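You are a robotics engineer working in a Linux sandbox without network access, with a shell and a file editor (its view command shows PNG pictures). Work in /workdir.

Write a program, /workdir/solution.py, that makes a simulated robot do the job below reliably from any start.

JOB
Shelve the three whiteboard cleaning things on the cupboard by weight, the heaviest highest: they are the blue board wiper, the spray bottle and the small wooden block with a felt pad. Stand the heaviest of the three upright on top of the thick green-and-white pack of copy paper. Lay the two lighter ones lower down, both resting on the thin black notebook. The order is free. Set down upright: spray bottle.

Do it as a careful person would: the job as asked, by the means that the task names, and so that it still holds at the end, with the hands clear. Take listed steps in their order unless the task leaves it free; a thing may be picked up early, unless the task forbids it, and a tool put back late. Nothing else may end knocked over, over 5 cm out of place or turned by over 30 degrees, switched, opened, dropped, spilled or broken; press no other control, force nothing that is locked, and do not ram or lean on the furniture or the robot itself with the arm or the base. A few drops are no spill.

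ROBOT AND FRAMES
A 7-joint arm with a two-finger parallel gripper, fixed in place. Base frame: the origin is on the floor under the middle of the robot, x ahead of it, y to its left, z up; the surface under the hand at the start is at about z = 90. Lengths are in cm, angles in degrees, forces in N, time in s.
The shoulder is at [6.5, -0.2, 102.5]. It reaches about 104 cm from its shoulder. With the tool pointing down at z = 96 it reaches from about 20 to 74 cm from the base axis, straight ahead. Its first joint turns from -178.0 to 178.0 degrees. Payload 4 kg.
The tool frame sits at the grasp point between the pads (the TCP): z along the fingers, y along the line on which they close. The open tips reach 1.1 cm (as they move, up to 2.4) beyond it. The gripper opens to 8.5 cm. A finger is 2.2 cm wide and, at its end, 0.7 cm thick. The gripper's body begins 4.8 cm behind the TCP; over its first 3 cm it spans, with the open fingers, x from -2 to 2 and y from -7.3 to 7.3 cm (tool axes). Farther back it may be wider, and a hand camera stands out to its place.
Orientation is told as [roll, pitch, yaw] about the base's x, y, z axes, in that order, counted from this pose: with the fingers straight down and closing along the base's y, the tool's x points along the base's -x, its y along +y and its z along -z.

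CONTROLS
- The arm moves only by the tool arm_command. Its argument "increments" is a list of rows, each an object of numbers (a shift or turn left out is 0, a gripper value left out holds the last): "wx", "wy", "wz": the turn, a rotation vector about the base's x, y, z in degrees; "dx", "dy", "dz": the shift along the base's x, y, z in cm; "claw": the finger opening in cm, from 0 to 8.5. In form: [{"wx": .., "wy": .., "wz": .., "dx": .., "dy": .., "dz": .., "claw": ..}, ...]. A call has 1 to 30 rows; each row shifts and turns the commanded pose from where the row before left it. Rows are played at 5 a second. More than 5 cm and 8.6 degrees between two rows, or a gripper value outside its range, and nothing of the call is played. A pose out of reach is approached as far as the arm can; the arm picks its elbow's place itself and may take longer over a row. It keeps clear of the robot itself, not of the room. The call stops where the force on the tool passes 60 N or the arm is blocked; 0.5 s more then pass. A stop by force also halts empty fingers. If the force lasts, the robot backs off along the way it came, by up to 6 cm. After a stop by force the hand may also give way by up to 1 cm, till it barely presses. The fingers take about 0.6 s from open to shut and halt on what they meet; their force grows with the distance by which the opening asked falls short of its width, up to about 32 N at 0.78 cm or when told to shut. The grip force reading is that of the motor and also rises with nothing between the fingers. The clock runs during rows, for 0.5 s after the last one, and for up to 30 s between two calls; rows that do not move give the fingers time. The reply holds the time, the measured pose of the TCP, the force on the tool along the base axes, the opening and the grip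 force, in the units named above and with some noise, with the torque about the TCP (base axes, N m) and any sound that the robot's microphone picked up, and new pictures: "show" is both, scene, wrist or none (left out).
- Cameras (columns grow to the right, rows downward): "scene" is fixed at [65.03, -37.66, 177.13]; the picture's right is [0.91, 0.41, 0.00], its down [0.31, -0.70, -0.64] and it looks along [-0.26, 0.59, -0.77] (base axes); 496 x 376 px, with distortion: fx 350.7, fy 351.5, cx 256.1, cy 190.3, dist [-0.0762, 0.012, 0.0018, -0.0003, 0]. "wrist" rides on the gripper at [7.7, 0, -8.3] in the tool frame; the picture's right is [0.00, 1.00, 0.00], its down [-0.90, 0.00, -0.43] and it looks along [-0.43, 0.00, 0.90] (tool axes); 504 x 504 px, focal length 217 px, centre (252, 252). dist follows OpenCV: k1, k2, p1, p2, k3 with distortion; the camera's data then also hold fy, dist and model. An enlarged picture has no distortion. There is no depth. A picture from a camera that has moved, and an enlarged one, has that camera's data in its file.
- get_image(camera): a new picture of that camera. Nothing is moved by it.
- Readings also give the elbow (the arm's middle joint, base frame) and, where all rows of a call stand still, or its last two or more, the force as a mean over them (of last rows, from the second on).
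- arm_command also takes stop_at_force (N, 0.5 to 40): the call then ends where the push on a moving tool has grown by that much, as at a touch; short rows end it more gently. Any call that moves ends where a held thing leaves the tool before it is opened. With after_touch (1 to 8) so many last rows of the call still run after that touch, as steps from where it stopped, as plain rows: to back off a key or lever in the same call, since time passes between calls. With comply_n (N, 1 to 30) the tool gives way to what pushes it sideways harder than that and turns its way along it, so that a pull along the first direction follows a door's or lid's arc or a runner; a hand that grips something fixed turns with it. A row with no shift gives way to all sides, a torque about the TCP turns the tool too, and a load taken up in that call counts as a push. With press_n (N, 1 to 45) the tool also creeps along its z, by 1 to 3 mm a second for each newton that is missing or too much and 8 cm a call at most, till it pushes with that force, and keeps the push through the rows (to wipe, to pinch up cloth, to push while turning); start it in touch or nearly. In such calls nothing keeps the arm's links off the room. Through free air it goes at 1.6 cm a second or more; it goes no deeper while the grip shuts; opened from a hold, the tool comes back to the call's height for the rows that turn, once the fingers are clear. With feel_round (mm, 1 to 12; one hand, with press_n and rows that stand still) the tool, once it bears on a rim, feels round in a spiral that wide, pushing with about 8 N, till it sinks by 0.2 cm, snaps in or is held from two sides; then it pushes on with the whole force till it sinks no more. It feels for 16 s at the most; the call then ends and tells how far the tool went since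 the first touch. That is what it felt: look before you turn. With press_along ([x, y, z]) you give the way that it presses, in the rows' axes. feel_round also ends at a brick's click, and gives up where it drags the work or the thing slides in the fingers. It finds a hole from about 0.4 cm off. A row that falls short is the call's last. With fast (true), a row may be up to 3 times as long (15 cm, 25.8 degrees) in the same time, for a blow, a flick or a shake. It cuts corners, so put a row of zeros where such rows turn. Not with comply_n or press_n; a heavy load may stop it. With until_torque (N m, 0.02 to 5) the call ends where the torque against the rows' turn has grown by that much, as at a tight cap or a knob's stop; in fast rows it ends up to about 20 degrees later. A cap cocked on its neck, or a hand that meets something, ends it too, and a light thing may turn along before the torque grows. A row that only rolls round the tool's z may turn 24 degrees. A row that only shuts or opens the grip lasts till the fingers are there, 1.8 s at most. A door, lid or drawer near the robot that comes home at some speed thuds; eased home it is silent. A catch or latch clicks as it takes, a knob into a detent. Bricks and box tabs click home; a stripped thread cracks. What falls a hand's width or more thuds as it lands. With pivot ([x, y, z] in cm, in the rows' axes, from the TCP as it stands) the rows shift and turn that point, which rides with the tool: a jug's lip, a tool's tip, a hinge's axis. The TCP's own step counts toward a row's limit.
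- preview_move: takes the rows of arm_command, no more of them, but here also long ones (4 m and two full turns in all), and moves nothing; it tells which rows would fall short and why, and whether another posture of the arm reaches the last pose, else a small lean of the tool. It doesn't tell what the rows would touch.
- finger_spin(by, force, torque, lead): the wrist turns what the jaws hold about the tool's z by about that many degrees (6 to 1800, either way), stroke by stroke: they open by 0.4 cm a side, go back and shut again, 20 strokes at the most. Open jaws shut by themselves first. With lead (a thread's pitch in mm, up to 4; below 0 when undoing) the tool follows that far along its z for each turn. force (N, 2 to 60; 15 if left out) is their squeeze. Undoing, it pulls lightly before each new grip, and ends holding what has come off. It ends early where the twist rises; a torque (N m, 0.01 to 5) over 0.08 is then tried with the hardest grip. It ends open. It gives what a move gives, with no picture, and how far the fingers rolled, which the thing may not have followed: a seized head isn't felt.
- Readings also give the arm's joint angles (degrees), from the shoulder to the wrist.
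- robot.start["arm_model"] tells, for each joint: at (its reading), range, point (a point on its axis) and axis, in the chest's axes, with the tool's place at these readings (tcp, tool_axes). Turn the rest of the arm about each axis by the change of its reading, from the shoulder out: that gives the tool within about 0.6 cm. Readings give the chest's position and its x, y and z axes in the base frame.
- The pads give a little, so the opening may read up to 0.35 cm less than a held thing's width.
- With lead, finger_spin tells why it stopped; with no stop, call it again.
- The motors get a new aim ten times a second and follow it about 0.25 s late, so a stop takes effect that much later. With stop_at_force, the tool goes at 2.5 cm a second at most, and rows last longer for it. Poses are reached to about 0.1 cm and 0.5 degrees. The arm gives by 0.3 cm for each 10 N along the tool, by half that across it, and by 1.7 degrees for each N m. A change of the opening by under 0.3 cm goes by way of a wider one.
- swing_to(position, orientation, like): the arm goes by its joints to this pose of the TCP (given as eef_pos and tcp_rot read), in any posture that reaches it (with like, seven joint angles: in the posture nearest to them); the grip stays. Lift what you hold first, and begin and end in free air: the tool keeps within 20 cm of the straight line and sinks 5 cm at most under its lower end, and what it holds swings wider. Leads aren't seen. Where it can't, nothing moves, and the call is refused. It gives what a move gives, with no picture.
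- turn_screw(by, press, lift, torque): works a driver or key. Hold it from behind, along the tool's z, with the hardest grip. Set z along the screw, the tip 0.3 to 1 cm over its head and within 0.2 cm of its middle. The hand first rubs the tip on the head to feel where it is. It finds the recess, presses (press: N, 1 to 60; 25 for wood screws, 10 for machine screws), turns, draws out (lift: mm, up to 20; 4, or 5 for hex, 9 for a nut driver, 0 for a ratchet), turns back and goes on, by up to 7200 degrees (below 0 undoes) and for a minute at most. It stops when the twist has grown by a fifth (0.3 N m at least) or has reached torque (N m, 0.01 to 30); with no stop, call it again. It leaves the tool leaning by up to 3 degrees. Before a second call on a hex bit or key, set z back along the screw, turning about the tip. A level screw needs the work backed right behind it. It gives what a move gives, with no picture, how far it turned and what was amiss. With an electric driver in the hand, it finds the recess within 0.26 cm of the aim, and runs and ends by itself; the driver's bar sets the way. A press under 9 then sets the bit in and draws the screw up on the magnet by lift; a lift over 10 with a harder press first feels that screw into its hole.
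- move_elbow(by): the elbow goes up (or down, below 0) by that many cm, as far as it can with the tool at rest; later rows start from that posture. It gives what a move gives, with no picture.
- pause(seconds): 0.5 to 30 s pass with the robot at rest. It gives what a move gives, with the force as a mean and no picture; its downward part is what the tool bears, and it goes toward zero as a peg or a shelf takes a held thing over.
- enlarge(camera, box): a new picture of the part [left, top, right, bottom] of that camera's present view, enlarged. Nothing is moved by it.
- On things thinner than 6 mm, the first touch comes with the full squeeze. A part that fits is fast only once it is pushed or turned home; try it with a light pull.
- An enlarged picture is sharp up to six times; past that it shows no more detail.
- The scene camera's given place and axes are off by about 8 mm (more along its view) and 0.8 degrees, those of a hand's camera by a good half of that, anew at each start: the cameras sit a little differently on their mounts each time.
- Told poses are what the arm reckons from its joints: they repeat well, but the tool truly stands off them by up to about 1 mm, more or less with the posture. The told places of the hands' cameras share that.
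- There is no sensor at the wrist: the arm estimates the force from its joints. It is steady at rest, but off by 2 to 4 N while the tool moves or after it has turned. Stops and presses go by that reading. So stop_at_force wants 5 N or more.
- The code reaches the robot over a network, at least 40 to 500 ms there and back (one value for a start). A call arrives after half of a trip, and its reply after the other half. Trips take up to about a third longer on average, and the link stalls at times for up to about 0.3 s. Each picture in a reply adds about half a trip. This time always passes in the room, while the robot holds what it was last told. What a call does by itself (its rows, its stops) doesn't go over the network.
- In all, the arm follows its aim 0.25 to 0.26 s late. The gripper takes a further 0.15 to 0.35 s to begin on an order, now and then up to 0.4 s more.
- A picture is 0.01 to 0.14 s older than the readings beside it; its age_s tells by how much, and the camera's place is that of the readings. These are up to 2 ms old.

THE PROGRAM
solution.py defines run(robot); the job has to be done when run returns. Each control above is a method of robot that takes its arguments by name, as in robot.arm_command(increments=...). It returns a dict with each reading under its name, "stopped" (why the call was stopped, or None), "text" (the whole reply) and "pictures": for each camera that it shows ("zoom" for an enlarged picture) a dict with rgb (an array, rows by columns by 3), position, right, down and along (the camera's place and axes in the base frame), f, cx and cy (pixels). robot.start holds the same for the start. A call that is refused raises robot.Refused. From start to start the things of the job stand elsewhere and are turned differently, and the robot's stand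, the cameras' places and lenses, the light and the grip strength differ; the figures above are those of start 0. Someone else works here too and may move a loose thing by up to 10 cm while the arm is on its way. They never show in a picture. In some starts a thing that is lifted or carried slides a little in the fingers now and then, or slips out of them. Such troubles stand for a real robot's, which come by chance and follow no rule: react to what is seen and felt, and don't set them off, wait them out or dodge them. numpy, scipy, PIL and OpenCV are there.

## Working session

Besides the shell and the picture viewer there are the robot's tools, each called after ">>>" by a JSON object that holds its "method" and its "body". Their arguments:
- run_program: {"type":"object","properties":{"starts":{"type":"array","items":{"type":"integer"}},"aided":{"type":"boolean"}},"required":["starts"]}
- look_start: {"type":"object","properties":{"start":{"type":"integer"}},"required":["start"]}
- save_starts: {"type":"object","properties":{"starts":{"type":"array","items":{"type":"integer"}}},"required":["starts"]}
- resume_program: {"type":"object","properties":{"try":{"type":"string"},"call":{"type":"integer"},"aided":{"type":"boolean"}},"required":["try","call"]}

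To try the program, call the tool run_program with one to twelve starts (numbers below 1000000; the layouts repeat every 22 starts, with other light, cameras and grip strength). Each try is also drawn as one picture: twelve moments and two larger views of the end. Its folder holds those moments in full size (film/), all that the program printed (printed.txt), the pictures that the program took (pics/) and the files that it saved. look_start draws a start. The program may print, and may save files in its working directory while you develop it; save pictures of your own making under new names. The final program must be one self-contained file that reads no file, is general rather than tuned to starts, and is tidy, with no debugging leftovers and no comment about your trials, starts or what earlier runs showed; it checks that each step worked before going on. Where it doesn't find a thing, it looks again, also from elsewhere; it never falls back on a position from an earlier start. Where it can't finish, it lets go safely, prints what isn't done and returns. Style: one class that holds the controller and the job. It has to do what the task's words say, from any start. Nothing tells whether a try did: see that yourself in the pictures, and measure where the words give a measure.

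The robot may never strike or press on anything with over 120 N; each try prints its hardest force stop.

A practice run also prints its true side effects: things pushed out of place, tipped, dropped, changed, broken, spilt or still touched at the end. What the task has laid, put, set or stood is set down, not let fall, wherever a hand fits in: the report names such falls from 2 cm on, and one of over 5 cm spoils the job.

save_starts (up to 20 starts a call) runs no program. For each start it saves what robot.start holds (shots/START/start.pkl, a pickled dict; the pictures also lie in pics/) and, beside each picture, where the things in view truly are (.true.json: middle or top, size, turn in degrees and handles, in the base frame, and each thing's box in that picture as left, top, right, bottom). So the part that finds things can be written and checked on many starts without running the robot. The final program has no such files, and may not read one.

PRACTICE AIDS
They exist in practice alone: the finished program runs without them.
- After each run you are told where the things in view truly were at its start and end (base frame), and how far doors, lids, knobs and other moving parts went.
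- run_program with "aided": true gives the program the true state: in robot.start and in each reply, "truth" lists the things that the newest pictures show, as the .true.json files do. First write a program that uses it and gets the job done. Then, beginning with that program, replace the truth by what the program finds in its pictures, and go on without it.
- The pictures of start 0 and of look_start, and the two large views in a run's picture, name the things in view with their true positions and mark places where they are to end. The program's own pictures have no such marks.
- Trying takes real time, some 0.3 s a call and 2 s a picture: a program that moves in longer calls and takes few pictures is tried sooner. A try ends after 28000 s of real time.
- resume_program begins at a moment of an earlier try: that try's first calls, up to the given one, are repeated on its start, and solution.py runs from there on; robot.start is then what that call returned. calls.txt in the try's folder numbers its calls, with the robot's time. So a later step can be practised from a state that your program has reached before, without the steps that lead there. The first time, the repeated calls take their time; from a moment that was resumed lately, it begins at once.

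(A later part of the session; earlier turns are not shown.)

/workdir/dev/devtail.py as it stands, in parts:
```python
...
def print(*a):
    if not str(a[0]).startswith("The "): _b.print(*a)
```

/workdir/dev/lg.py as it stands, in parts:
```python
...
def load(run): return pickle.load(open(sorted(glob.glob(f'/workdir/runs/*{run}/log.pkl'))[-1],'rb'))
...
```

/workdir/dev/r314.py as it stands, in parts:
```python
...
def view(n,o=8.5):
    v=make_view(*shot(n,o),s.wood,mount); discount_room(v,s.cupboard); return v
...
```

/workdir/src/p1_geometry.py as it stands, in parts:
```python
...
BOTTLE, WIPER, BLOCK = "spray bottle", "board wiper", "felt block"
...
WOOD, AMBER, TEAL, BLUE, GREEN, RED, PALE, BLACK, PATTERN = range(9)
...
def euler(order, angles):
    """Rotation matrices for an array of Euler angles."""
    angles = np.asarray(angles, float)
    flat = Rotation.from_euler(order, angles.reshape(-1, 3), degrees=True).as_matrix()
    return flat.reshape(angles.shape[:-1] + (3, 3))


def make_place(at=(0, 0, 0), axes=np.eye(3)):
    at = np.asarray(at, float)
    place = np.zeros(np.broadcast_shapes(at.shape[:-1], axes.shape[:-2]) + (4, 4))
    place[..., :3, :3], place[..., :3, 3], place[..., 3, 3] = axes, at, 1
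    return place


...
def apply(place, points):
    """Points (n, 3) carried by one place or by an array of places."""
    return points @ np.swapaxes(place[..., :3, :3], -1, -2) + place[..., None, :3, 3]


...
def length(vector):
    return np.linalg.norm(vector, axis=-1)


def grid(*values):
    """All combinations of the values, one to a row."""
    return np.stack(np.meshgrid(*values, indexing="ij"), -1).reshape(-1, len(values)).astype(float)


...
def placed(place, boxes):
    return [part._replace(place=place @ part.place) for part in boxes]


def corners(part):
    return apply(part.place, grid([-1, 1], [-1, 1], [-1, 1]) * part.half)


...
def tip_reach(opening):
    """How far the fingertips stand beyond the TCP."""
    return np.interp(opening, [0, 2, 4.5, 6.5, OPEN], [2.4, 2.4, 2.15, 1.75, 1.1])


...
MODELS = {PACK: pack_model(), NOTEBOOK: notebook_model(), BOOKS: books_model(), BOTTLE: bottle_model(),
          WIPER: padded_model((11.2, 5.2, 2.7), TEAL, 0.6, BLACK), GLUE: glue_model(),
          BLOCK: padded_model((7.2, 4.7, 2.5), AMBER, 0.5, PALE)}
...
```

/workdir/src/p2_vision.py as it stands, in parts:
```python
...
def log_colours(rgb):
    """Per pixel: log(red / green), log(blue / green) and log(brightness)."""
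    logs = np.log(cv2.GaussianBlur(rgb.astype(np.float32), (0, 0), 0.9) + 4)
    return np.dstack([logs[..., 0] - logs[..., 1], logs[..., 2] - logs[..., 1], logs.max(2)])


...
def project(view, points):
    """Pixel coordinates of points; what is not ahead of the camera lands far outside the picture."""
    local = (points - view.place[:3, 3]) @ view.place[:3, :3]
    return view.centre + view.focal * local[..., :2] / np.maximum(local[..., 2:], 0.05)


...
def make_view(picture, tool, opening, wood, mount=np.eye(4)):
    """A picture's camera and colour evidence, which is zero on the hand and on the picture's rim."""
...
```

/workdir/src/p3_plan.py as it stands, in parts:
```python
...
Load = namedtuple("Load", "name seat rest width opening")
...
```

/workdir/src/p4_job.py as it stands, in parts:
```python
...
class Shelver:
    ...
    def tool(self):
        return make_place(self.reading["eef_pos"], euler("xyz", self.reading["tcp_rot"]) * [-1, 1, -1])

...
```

```bash
cd /workdir; cat src/p1_geometry.py; cat dev/hs0.py dev/hs1.py dev/ed.py dev/half.py
```

```text
"""Shelves the whiteboard cleaning things by weight.

The spray bottle, the heaviest, is stood on the pack of copy paper; the board wiper and the felt
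block are laid on the notebook. Things are found by fitting coloured shape models to pictures of the
hand camera, which is calibrated on the grain of the cupboard top. Grips and paths are checked
against what was found, and each step is verified before the next.

Lengths are in cm and angles in degrees. A "place" is a 4 x 4 rigid transform. A "pose" of the tool
is [x, y, z, yaw, roll, tilt]: the camera's side faces yaw, roll leans the tool sideways, and tilt
swings the fingers about their closing axis, from straight down toward the camera's side.
"""
from collections import namedtuple
from functools import lru_cache, reduce
from itertools import combinations, permutations, product

import cv2
import numpy as np
from scipy.optimize import least_squares
from scipy.spatial.transform import Rotation

TOP = 90.0
BOTTLE, WIPER, BLOCK = "spray bottle", "board wiper", "felt block"
PACK, NOTEBOOK = "pack of copy paper", "notebook"
BOOKS, GLUE = "books", "glue stick"
SHELF = {BOTTLE: PACK, WIPER: NOTEBOOK, BLOCK: NOTEBOOK}
WOOD, AMBER, TEAL, BLUE, GREEN, RED, PALE, BLACK, PATTERN = range(9)

SHOULDER = np.array([6.0, 0.0, 102.5])
UPPER_ARM, FOREARM, WRIST_TO_TCP = 42.1, 31.4, 30.95
OPEN = 8.5

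Box = namedtuple("Box", "place half rounding")
Skin = namedtuple("Skin", "points areas colours")
Model = namedtuple("Model", "skin sketch parts hull rests period overhangs")
View = namedtuple("View", "place focal centre evidence depth", defaults=[None])


# ---------------------------------------------------------------------------------------- geometry

def euler(order, angles):
    """Rotation matrices for an array of Euler angles."""
    angles = np.asarray(angles, float)
    flat = Rotation.from_euler(order, angles.reshape(-1, 3), degrees=True).as_matrix()
    return flat.reshape(angles.shape[:-1] + (3, 3))


def make_place(at=(0, 0, 0), axes=np.eye(3)):
    at = np.asarray(at, float)
    place = np.zeros(np.broadcast_shapes(at.shape[:-1], axes.shape[:-2]) + (4, 4))
    place[..., :3, :3], place[..., :3, 3], place[..., 3, 3] = axes, at, 1
    return place


def level_place(at, yaw):
    return make_place(at, euler("xyz", np.multiply.outer(yaw, [0, 0, 1])))


def apply(place, points):
    """Points (n, 3) carried by one place or by an array of places."""
    return points @ np.swapaxes(place[..., :3, :3], -1, -2) + place[..., None, :3, 3]


def wrap(angle):
    return (angle + 180) % 360 - 180


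def heading(vector):
    return np.degrees(np.arctan2(vector[..., 1], vector[..., 0]))


def length(vector):
    return np.linalg.norm(vector, axis=-1)


def grid(*values):
    """All combinations of the values, one to a row."""
    return np.stack(np.meshgrid(*values, indexing="ij"), -1).reshape(-1, len(values)).astype(float)


def box(low, high, rounding=0.0):
    """A box between two corners; its upright edges may be rounded."""
    return Box(make_place(np.add(low, high) / 2), np.subtract(high, low) / 2, rounding)


def placed(place, boxes):
    return [part._replace(place=place @ part.place) for part in boxes]


def corners(part):
    return apply(part.place, grid([-1, 1], [-1, 1], [-1, 1]) * part.half)


def distance(points, part):
    """Signed distance of points from a box."""
    place = part.place.astype(np.float32)
    local = place[:3, :3].T @ (points.reshape(-1, 3).astype(np.float32) - place[:3, 3]).T
    x, y, z = np.abs(local) - (part.half - [part.rounding, part.rounding, 0]).astype(np.float32)[:, None]

    def join(a, b):
        return np.sqrt(np.maximum(a, 0) ** 2 + np.maximum(b, 0) ** 2) + np.minimum(np.maximum(a, b), 0)

    return join(join(x, y) - part.rounding, z).reshape(points.shape[:-1])


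def clearance(places, balls, boxes):
    """For each place, the least gap between its balls (x, y, z, radius) and the boxes."""
    flat, gaps = np.float32(places).reshape(-1, 4, 4), []
    for some in np.array_split(flat, len(flat) // 400 + 1):
        centres = apply(some, np.float32(balls[:, :3]))
        gaps.append((reduce(np.minimum, (distance(centres, part) for part in boxes)) - balls[:, 3]).min(-1))
    return np.concatenate(gaps).reshape(places.shape[:-2])


def fill_with_balls(boxes):
    balls = []
    for part in boxes:
        radius = min(part.half.min(), 1.3)
        spans = [np.linspace(radius - h, h - radius, int(np.ceil(h / radius - 0.2))) for h in part.half]
        balls += [np.append(centre, radius) for centre in apply(part.place, grid(*spans))]
    return np.array(balls)


def first_hit(eye, rays, boxes, margin):
    """After how many of its lengths each ray from the eye comes within a margin of one of the boxes."""
    nearest = np.full(len(rays), np.inf, np.float32)
    for part in boxes:
        start = (eye - part.place[:3, 3]) @ part.place[:3, :3]
        faces = np.float32([-part.half - margin - start, part.half + margin - start])
        a, b = faces[..., None] / np.float32(part.place[:3, :3].T @ rays.T + 1e-9)
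        enter, leave = np.minimum(a, b).max(0), np.maximum(a, b).min(0)
        nearest = np.where((0 < enter) & (enter < np.minimum(leave, nearest)), enter, nearest)
    return nearest


# --------------------------------------------------------------------------------------- the robot

def tool_place(poses):
    poses = np.asarray(poses, float)
    return make_place(poses[..., :3], euler("ZXY", poses[..., 3:] * [1, 1, -1]) * [1, -1, -1])


def tool_pose(places):
    """Poses of tool places, with the yaw taken within half a turn of the arm's own heading."""
    axes = (places[..., :3, :3] * [1, -1, -1]).reshape(-1, 3, 3)
    angles = Rotation.from_matrix(axes).as_euler("ZXY", degrees=True) * [1, 1, -1]
    poses = np.concatenate([places[..., :3, 3], angles.reshape(places.shape[:-2] + (3,))], -1)
    outward = heading(poses[..., :3] - SHOULDER)
    poses[..., 3] = outward + wrap(poses[..., 3] - outward)
    return poses


def posture(places):
    """Joint angles and elbow of the arm at tool places, with the elbow straight up."""
    def angle(cosine):
        return np.degrees(np.arccos(np.clip(cosine, -1, 1)))

    def turn(a, b, axis):
        return np.degrees(np.arctan2((np.cross(a, b) * axis).sum(-1), (a * b).sum(-1)))

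    fingers = places[..., :3, 2]
    wrist = places[..., :3, 3] - WRIST_TO_TCP * fingers - SHOULDER
    span = length(wrist)
    bend = 180 - angle((UPPER_ARM ** 2 + FOREARM ** 2 - span ** 2) / (2 * UPPER_ARM * FOREARM))
    bend = bend - 5 * np.maximum(span - UPPER_ARM - FOREARM, 0)
    lean = angle(wrist[..., 2] / span) - angle((UPPER_ARM ** 2 + span ** 2 - FOREARM ** 2) / (2 * UPPER_ARM * span))
    upper = euler("ZYX", np.stack([heading(wrist), lean, 0 * lean], -1))
    elbow = UPPER_ARM * upper[..., 2]
    forearm = (wrist - elbow) / length(wrist - elbow)[..., None]
    hinge = np.cross(forearm, fingers)
    joints = [heading(wrist), lean, 0 * lean, bend, turn(hinge, upper[..., 1], forearm),
              angle((forearm * fingers).sum(-1)), turn(-places[..., :3, 1], hinge, fingers)]
    return np.stack(joints, -1), SHOULDER + elbow


EASY_JOINTS = np.array([[-120, -20, -90, 20, -150, 15, -160], [120, 110, 90, 140, 150, 113, 160]])
ROBOT_BODY = [box((0, -6, 60), (12, 6, 110), 6), box((-8, 13, 60), (-2, 19, 152), 3),
              box((-7, 10, 150), (2, 28, 160))]


def joint_room(joints):
    """Degrees left before some joint leaves the range in which the arm follows well."""
    return np.minimum(joints - EASY_JOINTS[0], EASY_JOINTS[1] - joints).min(-1)


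def forearm_clearance(places, elbows, boxes):
    wrists = places[..., :3, 3] - WRIST_TO_TCP * places[..., :3, 2]
    points = np.linspace(elbows, wrists, 5)
    return np.min([distance(points, part) for part in boxes], axis=(0, 1)) - 5


def tip_reach(opening):
    """How far the fingertips stand beyond the TCP."""
    return np.interp(opening, [0, 2, 4.5, 6.5, OPEN], [2.4, 2.4, 2.15, 1.75, 1.1])


def knuckles(opening):
    """(y, z) of the lower and the upper outer joint of a finger."""
    table = [[3.5, 4.7, 5.7, 6.7], [-2.5, -2.7, -3.1, -3.8], [5.8, 6.0, 6.1, 6.1], [-7.0, -7.5, -8.1, -8.8]]
    return np.array([np.interp(opening, [2, 4.5, 6.5, OPEN], row) for row in table]).reshape(2, 2)


@lru_cache
def hand_balls(opening):
    """Fingers, gripper body, cameras and wrist as balls in the tool frame."""
    pad, tip = opening / 2, tip_reach(opening)
    lower, upper = knuckles(opening)
    side = [(x, pad + 0.37, tip - 0.37, 0.37) for x in (-0.73, 0.73)]
    side += [(x, pad + 0.65, tip - back, 0.65) for x in (-0.47, 0.47) for back in (1.2, 2.2, 3.2)]
    side += [(x, *(lower + share * (upper - lower)), 0.8) for x in (-0.7, 0.7) for share in (0, 0.33, 0.67, 1)]
    side += [(x, pad + 0.9, tip - 4.6, 0.7) for x in (-1.25, 1.25)]
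    side += [(0, 1.2, -6.8, 2.0), (0, 2.5, -9, 2.0), (8.1, 0.8, -9.9, 1.8), (2.4, 1.6, -11.2, 1.1),
             (-2.4, 1.6, -11.2, 1.1), (6.3, 1.2, -15.3, 1.4), (6.3, 3.4, -15.3, 1.4), (4.5, 3.4, -15.3, 1.4)]
    middle = [(0, 0, z, 3.9) for z in (-12.5, -15, -17.5, -20, -23)]
    middle += [(0, 0, -27, 4.8), (0, 0, -31, 5.5), (-4.1, 0, -9.4, 1.8), (-4.1, 0, -11.2, 1.8)]
    return np.vstack([side, np.array(side) * [1, -1, 1, 1], middle])


def hand_outlines(opening):
    """Corner points of the convex pieces of the hand that its camera sees."""
    pad, tip = opening / 2, tip_reach(opening)
    lower, upper = knuckles(opening)
    finger = grid([-1.1, 1.1], [pad, pad + 1.3], [tip - 4, tip])
    joints = [(pad, tip - 4), lower + [0.8, 0.8], upper + [0.8, 1], (0.6, -7.5)]
    links = np.array([(x, *joint) for x in (-2, 2) for joint in joints])
    return [finger, finger * [1, -1, 1], links, links * [1, -1, 1], grid([-2, 2], [-3, 3], [-7.5, -4.8])]


# -------------------------------------------------------------------------------------- the things

def sheet(mesh, colour):
    """Cell centres, outward area vectors and colours of a mesh of points."""
    a, b, c, d = mesh[:-1, :-1], mesh[1:, :-1], mesh[1:, 1:], mesh[:-1, 1:]
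    points = ((a + b + c + d) / 4).reshape(-1, 3)
    return Skin(points, np.cross(c - a, d - b).reshape(-1, 3) / 2, np.full(len(points), colour))


def box_sheets(part, colour, faces="+x -x +y -y +z -z"):
    """Faces of a box, sampled most finely along their edges."""
    marks = [-h * np.cos(np.linspace(0, np.pi, int(3 + 6 * np.sqrt(h)))) for h in part.half]
    sheets = []
    for sign, name in faces.split():
        axis, way = "xyz".index(name), int(sign + "1")
        u, v = np.meshgrid(marks[(axis + 1) % 3][::way], marks[(axis + 2) % 3], indexing="ij")
        mesh = np.roll(np.dstack([np.full_like(u, way * part.half[axis]), u, v]), axis, axis=2)
        sheets.append(sheet(apply(part.place, mesh), colour))
    return sheets


def turned_sheets(profile, colour):
    """The side of an upright body with elliptic sections, given as rows of (z, x radius, y radius)."""
    profile = np.array(profile, float)
    rows = [np.linspace(a, b, int(length(b - a) / 0.8) + 1, endpoint=False) for a, b in zip(profile, profile[1:])]
    z, rx, ry = np.vstack(rows + [profile[-1]]).T
    around = np.linspace(0, 2 * np.pi, 33)[:, None]
    return [sheet(np.dstack([rx * np.cos(around), ry * np.sin(around), z + 0 * around]), colour)]


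def unprinted(sheets, printed):
    """The sheets without the cells inside a box that holds a label or picture."""
    return [Skin(*(values[distance(skin.points, printed) > 0] for values in skin)) for skin in sheets]


def make_model(sheets, parts, rests=(), period=360, rounding=0.0, overhangs=()):
    """Rests are the ways a thing can lie besides on its foot; overhangs are parts that can hide the others."""
    skin = Skin(*map(np.concatenate, zip(*sheets)))
    sizes = length(skin.areas)
    picks = np.random.default_rng(0).choice(len(sizes), 160, p=sizes / sizes.sum())
    sketch = Skin(skin.points[picks], skin.areas[picks] / sizes[picks, None], skin.colours[picks])
    points = np.vstack([corners(part) for part in parts])
    hull = box(points.min(0), points.max(0), rounding)
    return Model(skin, sketch, parts, hull, [np.eye(4), *rests], period, overhangs)


def slab(size, low=0.0):
    return box((-size[0] / 2, -size[1] / 2, low), (size[0] / 2, size[1] / 2, size[2]))


def padded_model(size, colour, felt, felt_colour):
    """A coloured block on a felt pad. It can also rest on an end, on a side or on its back."""
    sheets = box_sheets(slab(size, felt), colour, "+x -x +y -y +z") + box_sheets(slab(size), felt_colour, "-z")
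    turns = euler("xyz", [(0, 90, 0), (0, -90, 0), (90, 0, 0), (-90, 0, 0), (180, 0, 0)])
    rests = [make_place((0, 0, np.abs(axes[2]) @ size / 2), axes) @ make_place((0, 0, -size[2] / 2)) for axes in turns]
    return make_model(sheets, [slab(size)], rests, 180)


def bottle_model():
    """The origin is the middle of the foot, and the nozzle points along x."""
    body = [(0, 3.7, 2.2), (0.6, 4.1, 2.6), (7.5, 4.1, 2.6), (9, 3.75, 2.45), (11, 2.8, 1.85), (13, 1.85, 1.6),
            (14.2, 1.35, 1.35), (16.5, 1.35, 1.35), (16.5, 1.65, 1.65), (18.35, 1.65, 1.65)]
    head, tail = box((-3.1, -1.22, 19.6), (4.55, 1.22, 22.5)), box((-3.9, -1.22, 18.2), (-1.9, 1.22, 21))
    nozzle, trigger = box((4.55, -0.8, 20.7), (5.85, 0.8, 22.3)), box((3.7, -0.7, 15.6), (4.7, 0.7, 20.2))
    sheets = unprinted(turned_sheets(body, BLUE), box((-3.4, -3, 1.2), (3.4, 3, 7.3)))
    sheets += box_sheets(head, PALE, "-x +y -y +z")
    sheets += box_sheets(nozzle, BLUE, "+x +y -y +z") + box_sheets(trigger, BLUE, "+x -x +y -y")
    parts = [head, tail, nozzle, trigger, box((-1.65, -1.65, 16.5), (1.65, 1.65, 19.6), 1.65),
             box((-1.35, -1.35, 13.4), (1.35, 1.35, 16.5), 1.35), box((-2.2, -1.7, 11), (2.2, 1.7, 13.2), 1.7),
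             box((-3.4, -2.3, 9), (3.4, 2.3, 11), 2.3), box((-4.1, -2.6, 0), (4.1, 2.6, 9), 2.6)]
    lying = [make_place((0, 11 * side, 2.95), euler("xyz", (94 * side, 0, 0))) for side in (1, -1)]
    leaning = [make_place((0, 8 * side, 1.9), euler("xyz", (50 * side, 0, 0))) for side in (1, -1)]
    return make_model(sheets, parts, lying + leaning, rounding=2.0, overhangs=[head, tail])


def pack_model():
    whole, band = slab((30, 21.2, 5.2)), box((-15, -10.6, 0), (15, -1.2, 5.2))
    sheets = box_sheets(whole, PALE, "+x -x +y -y") + box_sheets(band, GREEN, "+z")
    return make_model(sheets + box_sheets(box((-15, -1.2, 0), (15, 10.6, 5.2)), PALE, "+z"), [whole])


def books_model():
    """Three books side by side, with their spines toward -y."""
    sheets = []
    for x, colour, cover in ((-3.7, BLUE, "-x"), (0, RED, ""), (3.7, GREEN, "+x")):
        sheets += box_sheets(box((x - 1.6, -8, 0), (x + 1.6, 8, 23.5)), colour, cover)
        sheets += box_sheets(box((x - 1.6, -8, 9), (x + 1.6, 8, 23.5)), colour, "-y")
        sheets += box_sheets(box((x - 1.6, -8, 0), (x + 1.6, 8, 9)), PALE, "-y")
        sheets += box_sheets(box((x - 0.7, -7.4, 0), (x + 0.7, 7.6, 23.2)), PALE, "+z +y")
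    return make_model(unprinted(sheets, box((-6, -6.5, 3.3), (6, 6.5, 14.3))), [slab((10.6, 16, 23.5))])


def glue_model():
    sheets = turned_sheets([(0, 1.2, 1.2), (6.5, 1.2, 1.2)], PALE)
    sheets += turned_sheets([(6.5, 1.25, 1.25), (9.7, 1.25, 1.25), (9.7, 0.9, 0.9), (9.7, 0, 0)], TEAL)
    return make_model(sheets, [slab((2.5, 2.5, 9.7))._replace(rounding=1.25)], period=1, rounding=1.25)


def notebook_model():
    whole = slab((21, 15.2, 1.3))
    return make_model(box_sheets(whole, BLACK, "+z"), [whole], period=180)


MODELS = {PACK: pack_model(), NOTEBOOK: notebook_model(), BOOKS: books_model(), BOTTLE: bottle_model(),
          WIPER: padded_model((11.2, 5.2, 2.7), TEAL, 0.6, BLACK), GLUE: glue_model(),
          BLOCK: padded_model((7.2, 4.7, 2.5), AMBER, 0.5, PALE)}


def upright(place):
    return place[2, 2] > 0.95


def rest_number(name, places):
    """Which of its ways of resting a thing is nearest to; the lower, the sooner it is righted."""
    return np.argmax([places[..., 2, :3] @ rest[2, :3] for rest in MODELS[name].rests], axis=0)


def rest_of(name, place):
    return MODELS[name].rests[rest_number(name, place)]


def ground(name, place):
    """The height of the surface on which a thing rests."""
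    return place[2, 3] - rest_of(name, place)[2, 3]


def solids(places):
    """The boxes that make up the things at their places."""
    return [part for name, place in places.items() for part in placed(place, MODELS[name].parts)]
from lg import *
N={'felt cleaning block':BLOCK,'board wiper':WIPER}
out=[]
for f in sorted(sum([glob.glob(f'/workdir/runs/{a}*/log.pkl') for a in ('013','014','015','02','03')],[])):
    L=pickle.load(open(f,'rb')); n=-1; shut=False; cur=None; T={}
    for name,k,r,t in L:
        if name=='trace':
            S=r
            if k[0]=='grip': cur=k[1]; G=k[2]
            continue
        n+=1
        if 'eef_pos' in r: R=r
        now={N.get(th['name']):th for th in r.get('truth',[])}; T.update(now)
        if name=='arm_command' and 'eef_pos' in r and 'claw' in k['increments'][0]:
            shut=k['increments'][0]['claw']==0 and cur!=BOTTLE and abs(r['grip_width']-G[2])<0.8
            if shut: s0=apply(np.linalg.inv(toolof(R)),np.array([T[cur]['centre']]))[0]; ld=hold(cur,S['places'][cur],tool_pose(toolof(R)),G[2]); up=upright(S['places'][cur]) and '025' not in f.split('/')[3][:3] or abs(G[0][5])<40
            continue
        if shut and name=='arm_command' and 'eef_pos' in r and (r['grip_width']<1 or 'left the tool' in (r['stopped'] or '')): shut=False
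        if shut and name=='get_image' and cur in now:
            d=np.array(now[cur]['centre'])-apply(toolof(R),s0[None])[0]
            t0=np.degrees(np.arccos(np.clip((toolof(R)@ld.seat)[2,2],-1,1)))
            out.append((f.split('/')[3],n,(r['pictures']['wrist'],toolof(R),R['grip_width']),S['wood'],S['mount'],S['cupboard'],tuple(ld),-d[2],abs(now[cur]['tilt']-t0)))
pickle.dump(out,open('held.pkl','wb')); d=np.array([o[-2] for o in out]); print(len(out),np.histogram(d,[-9,0.3,0.8,1.3,1.8,9])[0])
from common import *
D=pickle.load(open('held.pkl','rb')); res=[]
for run,n,shot,wood,mount,cup,ld,dz,tilt in D:
    ld=Load(*ld); v=make_view(*shot,wood,mount); tool=shot[1]; M=MODELS[ld.name]
    swing,slide,off=grid(range(-80,81,10),np.arange(0,2.6,0.5),[-0.3,0,0.3]).T
    turns=make_place((0,0,1.5),euler('xyz',np.outer(swing,[0,1,0])))@make_place((0,0,-1.5))
    P=tool@turns@make_place(np.outer(slide,-tool[2,:3])+np.outer(off,[1,0,0]))@ld.seat
    pts,w=facing(v,P,M.skin); sc=(look_up(v,pts,M.skin.colours)*w).sum(1); b=sc.argmax()
    near=(np.abs(swing)<=10)&(slide<=0.5)
    res.append((run,n,ld.name,dz,tilt,slide[b],swing[b],sc[b],sc[near].max(),(w[near]).sum(1).mean()))
pickle.dump(res,open('hs1.pkl','wb'))
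for nm in (WIPER,BLOCK):
    r=np.array([x[3:] for x in res if x[2]==nm]); g=(r[:,4]-r[:,5])/r[:,6]
    ok=(r[:,0]<0.4)&(r[:,1]<8); print(nm,'steady',ok.sum(),'gain pct',np.percentile(g[ok],[50,75,90,97,100]))
    bad=(r[:,0]>1.0)|(r[:,1]>15); print(np.column_stack([r[bad,:4],g[bad]]).round(2).tolist())
def sub(p,*pairs):
    import glob
    p=glob.glob(f'/workdir/src/{p}*')[0]; s=open(p).read()
    for a,b in pairs:
        assert s.count(a)==1,(p,a,s.count(a)); s=s.replace(a,b)
    open(p,'w').write(s)
def between(p,a,b,new):
    import glob
    p=glob.glob(f'/workdir/src/{p}*')[0]; s=open(p).read(); assert s.count(a)==1,(a,s.count(a))
    i=s.index(a); j=s.index(b,i+1) if b else len(s); open(p,'w').write(s[:i]+new+s[j:])
from lg import *
N={'felt cleaning block':BLOCK,'board wiper':WIPER}
tot=0
for f in sorted(sum([glob.glob(f'/workdir/runs/{a}*/log.pkl') for a in sys.argv[1:]],[])):
    L=pickle.load(open(f,'rb')); n=-1; shut=False; row=[]; cur=None; T={}; first={}
    for name,k,r,t in L:
        if name=='trace':
            if k[0]=='grip': cur=k[1]
            continue
        n+=1
        if 'eef_pos' in r: R=r
        now={th['name']:th for th in r.get('truth',[])}
        for nm,th in now.items():
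            if ('notebook' in nm or 'paper' in nm or 'glue' in nm) and 'centre' in th:
                if nm in first and np.linalg.norm(np.subtract(first[nm],th['centre']))>2: row.append('%d:%s moved %.1f'%(n,nm,np.linalg.norm(np.subtract(first[nm],th['centre']))))
                first[nm]=th['centre']
        T.update({N.get(k_):v for k_,v in now.items()})
        if name=='arm_command' and 'eef_pos' in r and 'claw' in k['increments'][0]:
            shut=k['increments'][0]['claw']==0 and r['grip_width']>1 and cur!=BOTTLE and T[cur]['tilt']<10
            if shut: tot+=1; s0=apply(np.linalg.inv(toolof(R)),np.array([T[cur]['centre']]))[0]; last=(0,0)
            continue
        if shut and name=='arm_command' and 'eef_pos' in r:
            if r['grip_width']<1 or 'left the tool' in (r['stopped'] or ''): shut=False; continue
            th=[v for k_,v in now.items() if N.get(k_)==cur]
            if th:
                d=np.array(th[0]['centre'])-apply(toolof(R),s0[None])[0]
                if abs(th[0]['tilt']-last[0])>6 or abs(np.linalg.norm(d)-last[1])>0.4:
                    last=(th[0]['tilt'],np.linalg.norm(d)); row.append('%d:%s t%d dz%.1f w%.2f'%(n,cur[:4],th[0]['tilt'],d[2],r['grip_width']))
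    if row: print(f.split('/')[3],*row)
print(tot)
```

```bash
cd /workdir/dev; python3 half.py 02 03 | cut -c1-330 | tail -40; cat lg.py | head -60; python3 lg.py 034_start44014 118 130 | cut -c1-300
```

```text
020_start110 73:boar t1 dz-0.4 w5.20 100:felt t1 dz-0.6 w4.68
020_start113 54:boar t0 dz-1.6 w5.25
020_start114 54:boar t1 dz-0.5 w5.21
020_start121 86:felt t2 dz-1.7 w7.20
020_start138 175:felt t12 dz-0.2 w4.91
022_start138 90:boar t2 dz-0.5 w5.21 92:boar t4 dz-1.1 w5.21
023_start110 74:boar t0 dz-0.6 w5.20
024_start226 125:boar t1 dz-0.6 w5.21
024_start227 92:boar t7 dz0.0 w5.28 127:felt t0 dz-0.5 w4.69
024_start228 64:boar t10 dz-0.1 w5.49
024_start230 96:felt t0 dz-0.6 w4.67
024_start233 58:boar t1 dz-0.5 w5.21
024_start235 125:boar t1 dz-0.5 w5.21
024_start237 72:boar t6 dz-0.4 w5.20
025_start225 59:felt t44 dz-0.1 w4.96 61:felt t56 dz-0.1 w4.96 62:felt t67 dz-0.1 w4.96 64:felt t90 dz0.1 w4.96
025_start234 28:boar t23 dz0.1 w5.51 29:boar t45 dz0.0 w5.51 31:boar t68 dz0.1 w5.51 32:boar t90 dz0.0 w5.51 163:notebook moved 5.1 163:felt t77 dz-1.7 w4.68 204:boar t8 dz0.0 w5.43 361:boar t1 dz-0.4 w5.20
026_start226 118:boar t7 dz-0.4 w5.31
026_start240 121:boar t2 dz-0.7 w5.18
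026_start241 58:boar t0 dz-0.7 w5.19
026_start243 132:boar t3 dz-0.4 w5.19
029_start314 151:boar t8 dz-1.7 w5.19
032_start332 160:felt t2 dz-1.4 w4.71
034_start44014 66:boar t1 dz-0.7 w5.20 125:felt t28 dz-1.9 w4.72 127:notebook moved 4.4 127:felt t79 dz-1.8 w4.67 132:felt t81 dz-1.0 w4.67 288:boar t8 dz0.0 w5.20
034_start5000 155:boar t2 dz-0.5 w5.20 246:felt t0 dz-1.5 w4.68
125
from common import *
def load(run): return pickle.load(open(sorted(glob.glob(f'/workdir/runs/*{run}/log.pkl'))[-1],'rb'))
def toolof(r): return make_place(r["eef_pos"], euler("xyz", r["tcp_rot"]) * [-1, 1, -1])
if __name__=='__main__':
  L=load(sys.argv[1]); lo,hi=(int(sys.argv[2]),int(sys.argv[3])) if len(sys.argv)>3 else (0,9999); n=-1; conf=''; T={}; full='-v' in sys.argv
  for name,k,r,t in L:
    if name!='trace': n+=1
    if 'truth' in r: T.update(truth_places(r['truth']))
    if not lo<=n<=hi: continue
    if name=='trace':
        if k[0]=='confirm': conf+=' %s %.2f>%.2f(%.1f) %.1f;'%(k[1][:4],k[2][0],k[3][0],k[2][1],k[4]); continue
    if conf and full: print('     ',conf)
    conf=''
    if name=='trace':
        if k[0]=='find': print('   find',k[1],None if k[2] is None else (k[2][:3,3],k[2][2,2].round(1),err(k[1],k[2],T[k[1]]) if k[1] in T else ''))
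        elif k[0] in('grip','release'): print('  ',k[0],k[1],k[2][0].round(1),np.round(k[2][1:],1))
        else: print('  ',*k)
    elif 'eef_pos' in r:
        inc=k.get('increments',[])
        print(n,name[:5],len(inc) or '','claw' if inc and 'claw' in inc[0] else 'G' if 'stop_at_force' in k else '','t%.0f'%r['clock'],*( ('F',r['mean force']) if name=='pause' else (tool_pose(toolof(r)).round(1),'w',r['grip_width'],'fz',r['ft_force'][2])),(r.get('stopped') or '')[:60])
    else: print(n,name[:9],r.get('refused',''))
118 arm_c 6 G t288 [17.2 32.9 95.  46.8 -0.2  9.8] w 8.47 fz -0.4 
119 get_image 
120 arm_c 5 G t291 [17.4 33.1 92.6 45.8 -0.2  9.8] w 8.47 fz 0.9 
121 get_image 
122 arm_c 2 claw t294 [17.4 33.1 92.6 45.8 -0.1  9.8] w 4.67 fz -0.3 
123 arm_c 7  t297 [17.4 33.1 96.2 45.7 -0.1  9.9] w 4.67 fz -1.2 
124 get_image 
   release felt block [ 40.2  28.   93.9 -19.4   0.   10. ] [ 6.7  4.7 -0.3]
125 arm_c 13  t302 [28.8 30.5 96.8 13.3 -0.2  9.9] w 4.72 fz 0.5 
126 get_image 
127 arm_c 13  t306 [ 40.3  28.2  98.1 -19.1   0.4  10.1] w 4.67 fz 10.8 
   release felt block [ 33.6  17.2  92.6 -14.8   0.   10. ] [ 6.7  4.7 -1.4]
128 arm_c 14  t310 [ 34.1  17.5  96.4 -15.    0.7  10.7] w 4.67 fz 16.8 
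129 get_image 
   find notebook (array([50.48, 27.49, 90.  ]), np.float64(1.0), array([  2.08,  -3.91, -88.77]))
   release felt block [ 33.6  17.2  92.6 -14.8   0.   10. ] [ 6.7  4.7 -0.4]
130 arm_c 2  t313 [ 34.   17.3  96.4 -15.    0.5  10.6] w 4.67 fz 16.5 
```

```bash
cd /workdir/dev; ls ../runs/034_start44014; cat > hv.py <<'E'
from common import *
D=pickle.load(open('held.pkl','rb'))
sel=[]
for i,d in enumerate(D):
    if d[-2]>1.0 and D[i-1][-2]<=1.0 and D[i-1][0]==d[0]: sel.append(i)
print([(D[i][0],D[i][1],D[i][6][0][:4],round(D[i][-2],1),round(D[i][-1])) for i in sel])
ims=[np.vstack([D[j][2][0]['rgb'][150:400,132:372] for j in (i-1,i)]) for i in sel[-12:]]
while len(ims)%6: ims.append(0*ims[0])
im=np.vstack([np.hstack(ims[k:k+6]) for k in range(0,len(ims),6)])
cv2.imwrite('/workdir/my/viz.png',im[...,::-1])
E
python3 hv.py
```

```text
calls.txt
film
film.png
log.pkl
pics
printed.txt
solution.py
[('013_start20', 218, 'felt', np.float64(2.0), 1), ('015_start26', 77, 'felt', np.float64(1.2), 1), ('015_start28', 87, 'felt', np.float64(2.1), 7), ('015_start41', 115, 'felt', np.float64(1.1), 1), ('015_start47', 79, 'felt', np.float64(1.4), 12), ('015_start71', 84, 'felt', np.float64(1.1), 3), ('020_start121', 87, 'felt', np.float64(1.8), 2), ('022_start138', 93, 'boar', np.float64(1.1), 4), ('025_start234', 164, 'felt', np.float64(1.7), 77), ('029_start314', 152, 'boar', np.float64(1.7), 9), ('032_start332', 161, 'felt', np.float64(1.4), 2), ('034_start44014', 126, 'felt', np.float64(2.0), 28), ('034_start5000', 247, 'felt', np.float64(1.5), 0)]
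```

View /workdir/my/viz.png

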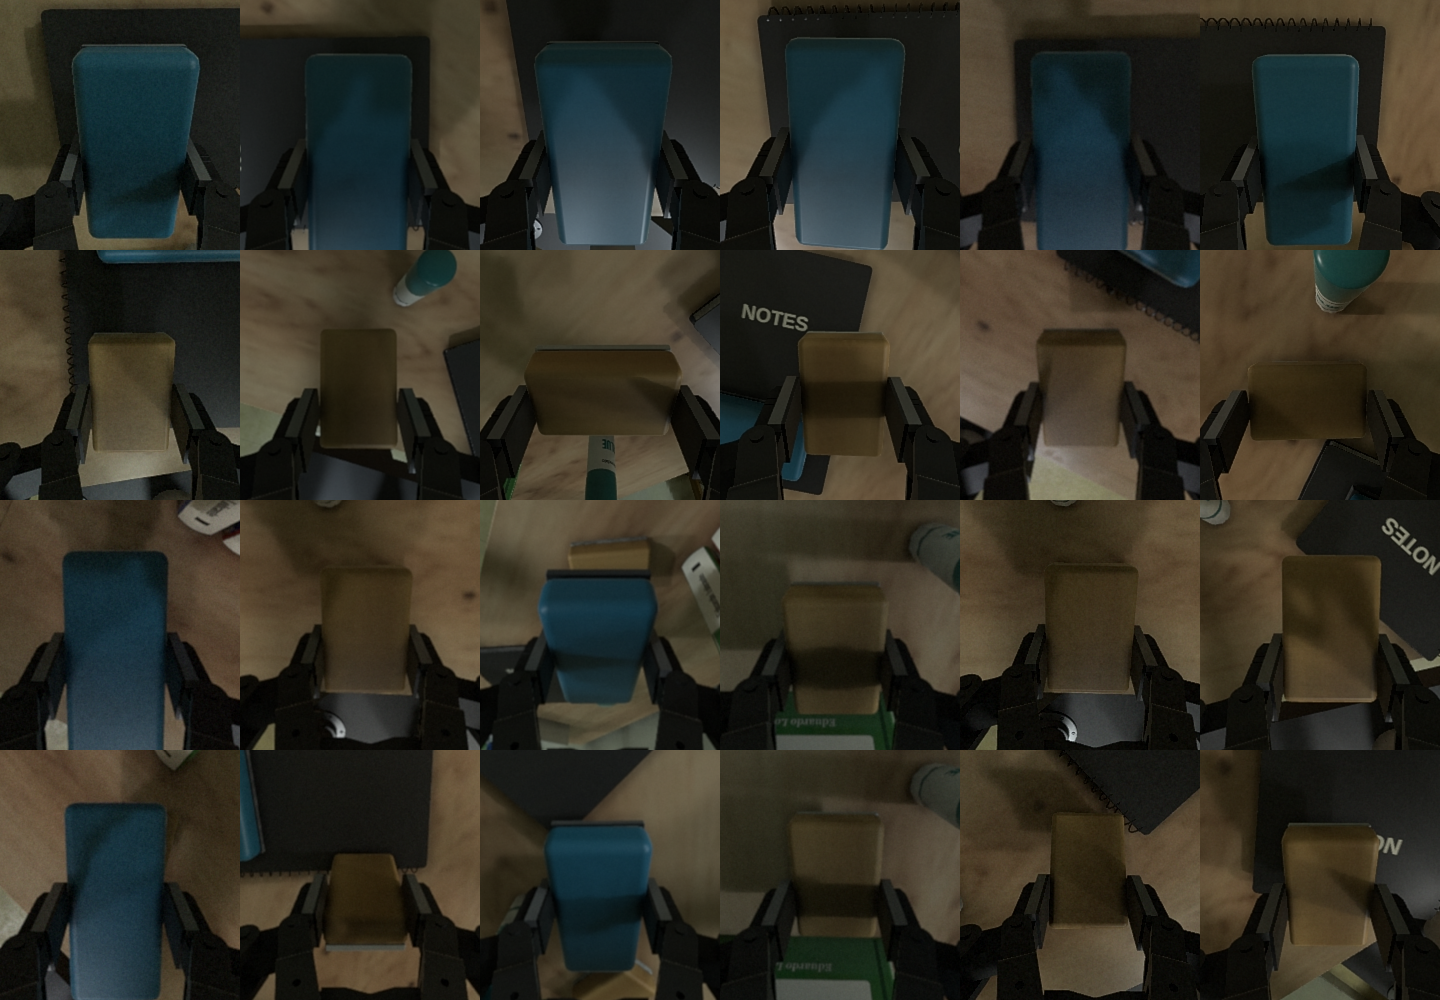

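```bash
cd /workdir/dev; cat > hs2.py <<'E'
from common import *
D=pickle.load(open('held.pkl','rb')); res=[]
def sag(load,tool,view,rgb):
    hull=placed(tool@load.seat,[MODELS[load.name].hull])[0]
    c=corners(hull); c=c[np.argsort(c[:,2])[4:]]-[0,0,0.3]
    c=c[np.argsort(c@tool[:3,1])]
    edges=np.stack([np.linspace(c[0],c[1],26)[1:-1],np.linspace(c[2],c[3],26)[1:-1]]).reshape(-1,3)
    swing,slide=grid(range(-40,41,5),np.arange(-0.5,3,0.25)).T
    pivot=tool@make_place((0,0,1.5))
    P=pivot@make_place(axes=euler('xyz',np.outer(swing,[0,1,0])))@np.linalg.inv(pivot)@make_place(np.outer(slide,[0,0,-1]))
    px=project(view,apply(P,edges)).astype(np.float32)
    lc=log_colours(rgb)*[3,3,1]
    g=cv2.Sobel(cv2.GaussianBlur(lc,(0,0),sigmaX=0.8,sigmaY=3),-1,1,0)/8
    m=np.minimum(length(g),0.06).astype(np.float32)*(view.evidence[WOOD]!=0)
    sc=cv2.remap(m,px,None,cv2.INTER_LINEAR).mean(1)
    b=sc.argmax(); near=(np.abs(swing)<=10)&(slide<=0.6)
    return slide[b],swing[b],sc[b],sc[near].max()
for run,n,shot,wood,mount,cup,ld,dz,tilt in D:
    ld=Load(*ld); v=make_view(*shot,wood,mount); tool=shot[1]
    res.append((run,n,ld.name,dz,tilt,*sag(ld,tool,v,shot[0]['rgb'])))
pickle.dump(res,open('hs2.pkl','wb'))
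for nm in (WIPER,BLOCK):
    r=np.array([x[3:] for x in res if x[2]==nm]); g=r[:,4]/r[:,5]
    ok=(r[:,0]<0.4)&(r[:,1]<8); print(nm,'steady',ok.sum(),'slide pct',np.percentile(r[ok,2],[3,50,75,90,97,100]),'gain',np.percentile(g[ok],[50,75,90,97,100]))
    bad=(r[:,0]>1.0)|(r[:,1]>15); print(np.column_stack([r[bad,:4],g[bad]]).round(1).tolist())
E
python3 hs2.py
```

```text
board wiper steady 273 slide pct [0.5  1.5  2.25 2.75 2.75 2.75] gain [1.12 1.23 1.47 1.69  nan]
[[1.0, 0.5, 2.8, 0.0, 1.6], [1.1, 0.8, 2.2, 0.0, 1.6], [1.0, 0.9, 2.2, 5.0, 1.7], [1.1, 0.6, 2.5, 10.0, 1.5], [1.6, 4.7, 2.8, 0.0, 2.8], [1.5, 0.5, 2.8, 5.0, 2.5], [1.1, 3.9, 2.5, 0.0, 1.6], [1.1, 3.8, 2.8, 0.0, 1.6], [1.1, 4.0, 2.8, 0.0, 1.4], [-0.0, 15.1, 1.8, -5.0, 1.2], [1.7, 9.0, 2.2, 0.0, 1.5], [1.7, 8.9, 2.2, 0.0, 1.5], [1.7, 8.9, 2.2, 0.0, 1.3], [1.7, 8.8, 1.5, 5.0, 1.2]]
felt block steady 228 slide pct [-0.5   2.75  2.75  2.75  2.75  2.75] gain [ 1.27  1.39  1.55  2.72 18.76]
[[2.0, 1.4, 2.8, -5.0, 1.9], [2.0, 0.8, 2.8, 30.0, 2.0], [2.0, 0.7, 2.8, -5.0, 1.8], [-0.0, 15.9, 2.8, -15.0, 1.3], [-0.0, 15.7, -0.5, 10.0, 1.0], [1.2, 0.9, 2.8, 30.0, 2.0], [2.1, 6.6, 2.8, -5.0, 5.5], [2.2, 11.7, 2.8, -5.0, 1.7], [1.1, 0.6, 2.8, 35.0, 5.2], [1.1, 0.6, 2.8, 35.0, 6.3], [1.1, 0.7, -0.5, 40.0, 1.8], [1.4, 11.7, 2.8, 30.0, 2.2], [1.4, 11.8, 2.8, 40.0, 1.7], [1.1, 2.8, 2.8, 15.0, 2.1], [1.1, 2.7, 2.2, -10.0, 2.2], [1.1, 2.9, 2.8, 40.0, 1.7], [1.8, 1.9, 2.8, 40.0, 5.7], [1.9, 0.8, 2.8, 40.0, 10.0], [2.0, 3.8, 2.8, 40.0, 4.5], [1.9, 3.7, 2.8, 40.0, 14.3], [1.7, 76.8, 2.8, -35.0, 2.1], [1.7, 76.2, 2.8, 40.0, 1.5], [1.4, 2.0, 2.8, -5.0, 2.0], [1.4, 1.9, 2.8, 20.0, 2.3], [1.4, 2.6, 2.8, 0.0, 2.6], [1.3, 1.7, 2.8, 10.0, 2.5], [2.0, 27.8, 2.8, -20.0, 1.8], [1.4, 77.9, 2.8, -40.0, 1.7], [1.4, 78.1, 2.8, 35.0, 1.9], [1.5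, 0.0, 2.8, 30.0, 2.7], [1.6, 0.1, 2.8, 30.0, 2.5]]/workdir/dev/hs2.py:23: RuntimeWarning: divide by zero encountered in divide
  r=np.array([x[3:] for x in res if x[2]==nm]); g=r[:,4]/r[:,5]
numpy/lib/_function_base_impl.py:4671: RuntimeWarning: invalid value encountered in subtract
  diff_b_a = subtract(b, a)
```

```bash
cd /workdir/dev; cat > hv.py <<'E'
from common import *
D=pickle.load(open('held.pkl','rb'))
sel=[]
for i,d in enumerate(D):
    if d[-2]>1.0 and D[i-1][-2]<=1.0 and D[i-1][0]==d[0] and D[i-1][6][0]==d[6][0]: sel.append(i)
def crop(j):
    run,n,shot,wood,mount,cup,ld,dz,tilt=D[j]; v=make_view(*shot,wood,mount); w=shot[2]
    im=np.clip(shot[0]['rgb']*2.2,0,255).astype(np.uint8); im=cv2.resize(im[255:355,172:332],None,fx=3,fy=3,interpolation=cv2.INTER_CUBIC)
    for p in project(v,apply(shot[1],grid([-1,1],[-w/2,w/2],[tip_reach(w),tip_reach(w)-2]))):
        cv2.circle(im,tuple(((p-[172,255]+0.5)*3).astype(int)),2,(255,0,0),-1)
    cv2.putText(im,'%.1f'%dz,(200,30),0,0.8,(255,255,255),2)
    return im
ims=[np.vstack([crop(j) for j in (i-1,i)]) for i in sel[-6:]]
while len(ims)%3: ims.append(0*ims[0])
im=np.vstack([np.hstack(ims[k:k+3]) for k in range(0,len(ims),3)])
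cv2.imwrite('/workdir/my/viz.png',im[...,::-1])
E
python3 hv.py
```

```text
(no output)
```

View /workdir/my/viz.png

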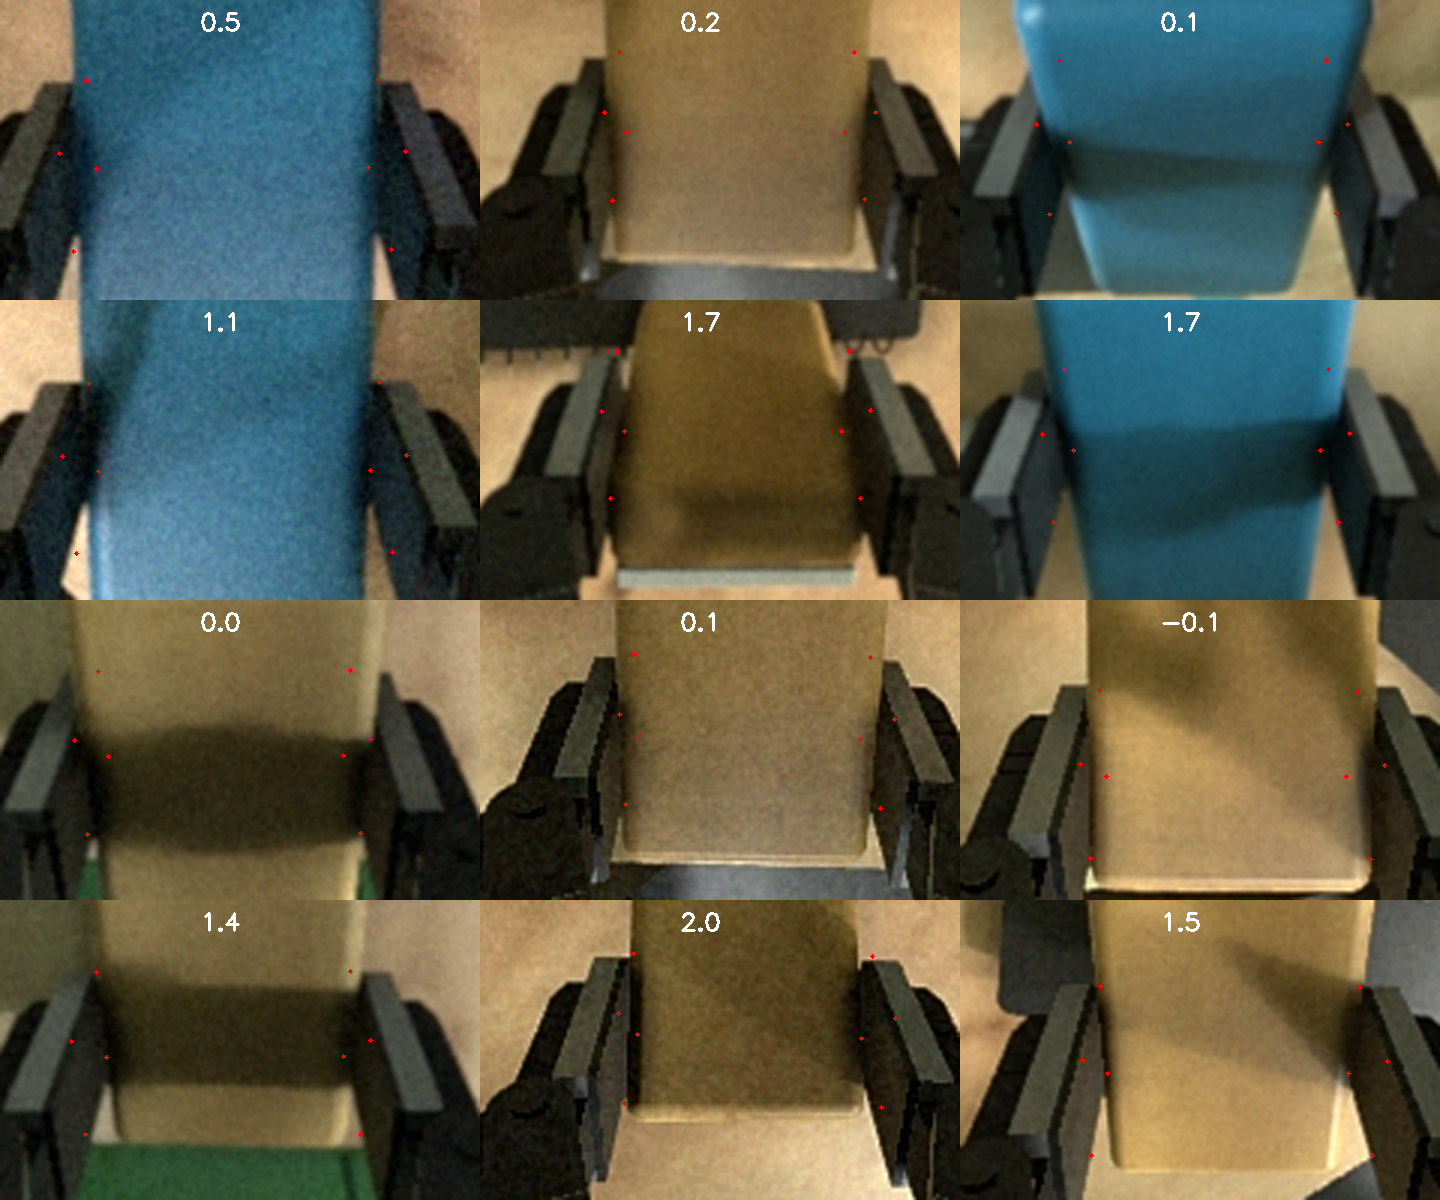

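```bash
cd /workdir/dev; grep -n "LIFT" ../src/*.py | cut -c1-170; cat > fz.py <<'E'
from lg import *
v=[]
for f in sorted(sum([glob.glob(f'/workdir/runs/{a}*/log.pkl') for a in ('024','025','026','029','03')],[])):
    L=pickle.load(open(f,'rb')); shut=False; n=-1
    for name,k,r,t in L:
        if name=='trace':
            if k[0]=='grip': cur=k[1]
            continue
        n+=1
        if name=='arm_command' and 'eef_pos' in r:
            if 'claw' in k['increments'][0]: shut=k['increments'][0]['claw']==0; continue
            if shut and cur!=BOTTLE and r['grip_width']>1 and 'stop_at_force' not in k:
                v.append(r['ft_force'])
                if length(r['ft_force'])>5: print(f.split('/')[3],n,r['ft_force'])
v=np.array(v); print(len(v),np.percentile(length(v),[50,90,99]),np.percentile(v[:,2],[1,50,99]))
E
python3 fz.py
```

```text
../src/p3_plan.py:3:STAND_OFF, LIFT, DUCK, ROOMY = 10.0, 3.5, 2.1, 3.0
../src/p3_plan.py:22:    return tool_place(steps + [poses + LIFT / 2 * UP, poses + LIFT * UP])
../src/p4_job.py:353:        self.move(self.pose + LIFT * UP, 0.8)
../src/p4_job.py:360:            self.move(release.pose + LIFT * UP, 1.0)
../src/p4_job.py:382:            if release and self.travel(release.pose + LIFT * UP, MODELS) and moved_by(name, seat, self.load.seat) < 1.5:
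024_start227 58 [3.6, 1.6, -3.6]
024_start230 58 [5.3, -0.4, -2.2]
025_start225 90 [-3.2, 3.4, -1.9]
025_start225 181 [-4.5, 2.3, -1.4]
025_start234 163 [-3.0, -0.9, 9.9]
025_start234 165 [1.1, 1.6, 7.1]
025_start234 398 [-9.8, 3.5, -1.4]
034_start44014 127 [-2.3, 1.1, 10.8]
034_start44014 128 [4.0, 6.4, 16.8]
034_start44014 130 [2.8, 5.3, 16.5]
302 [ 1.98  3.71 10.5 ] [-3.6  -0.8   9.87]
```

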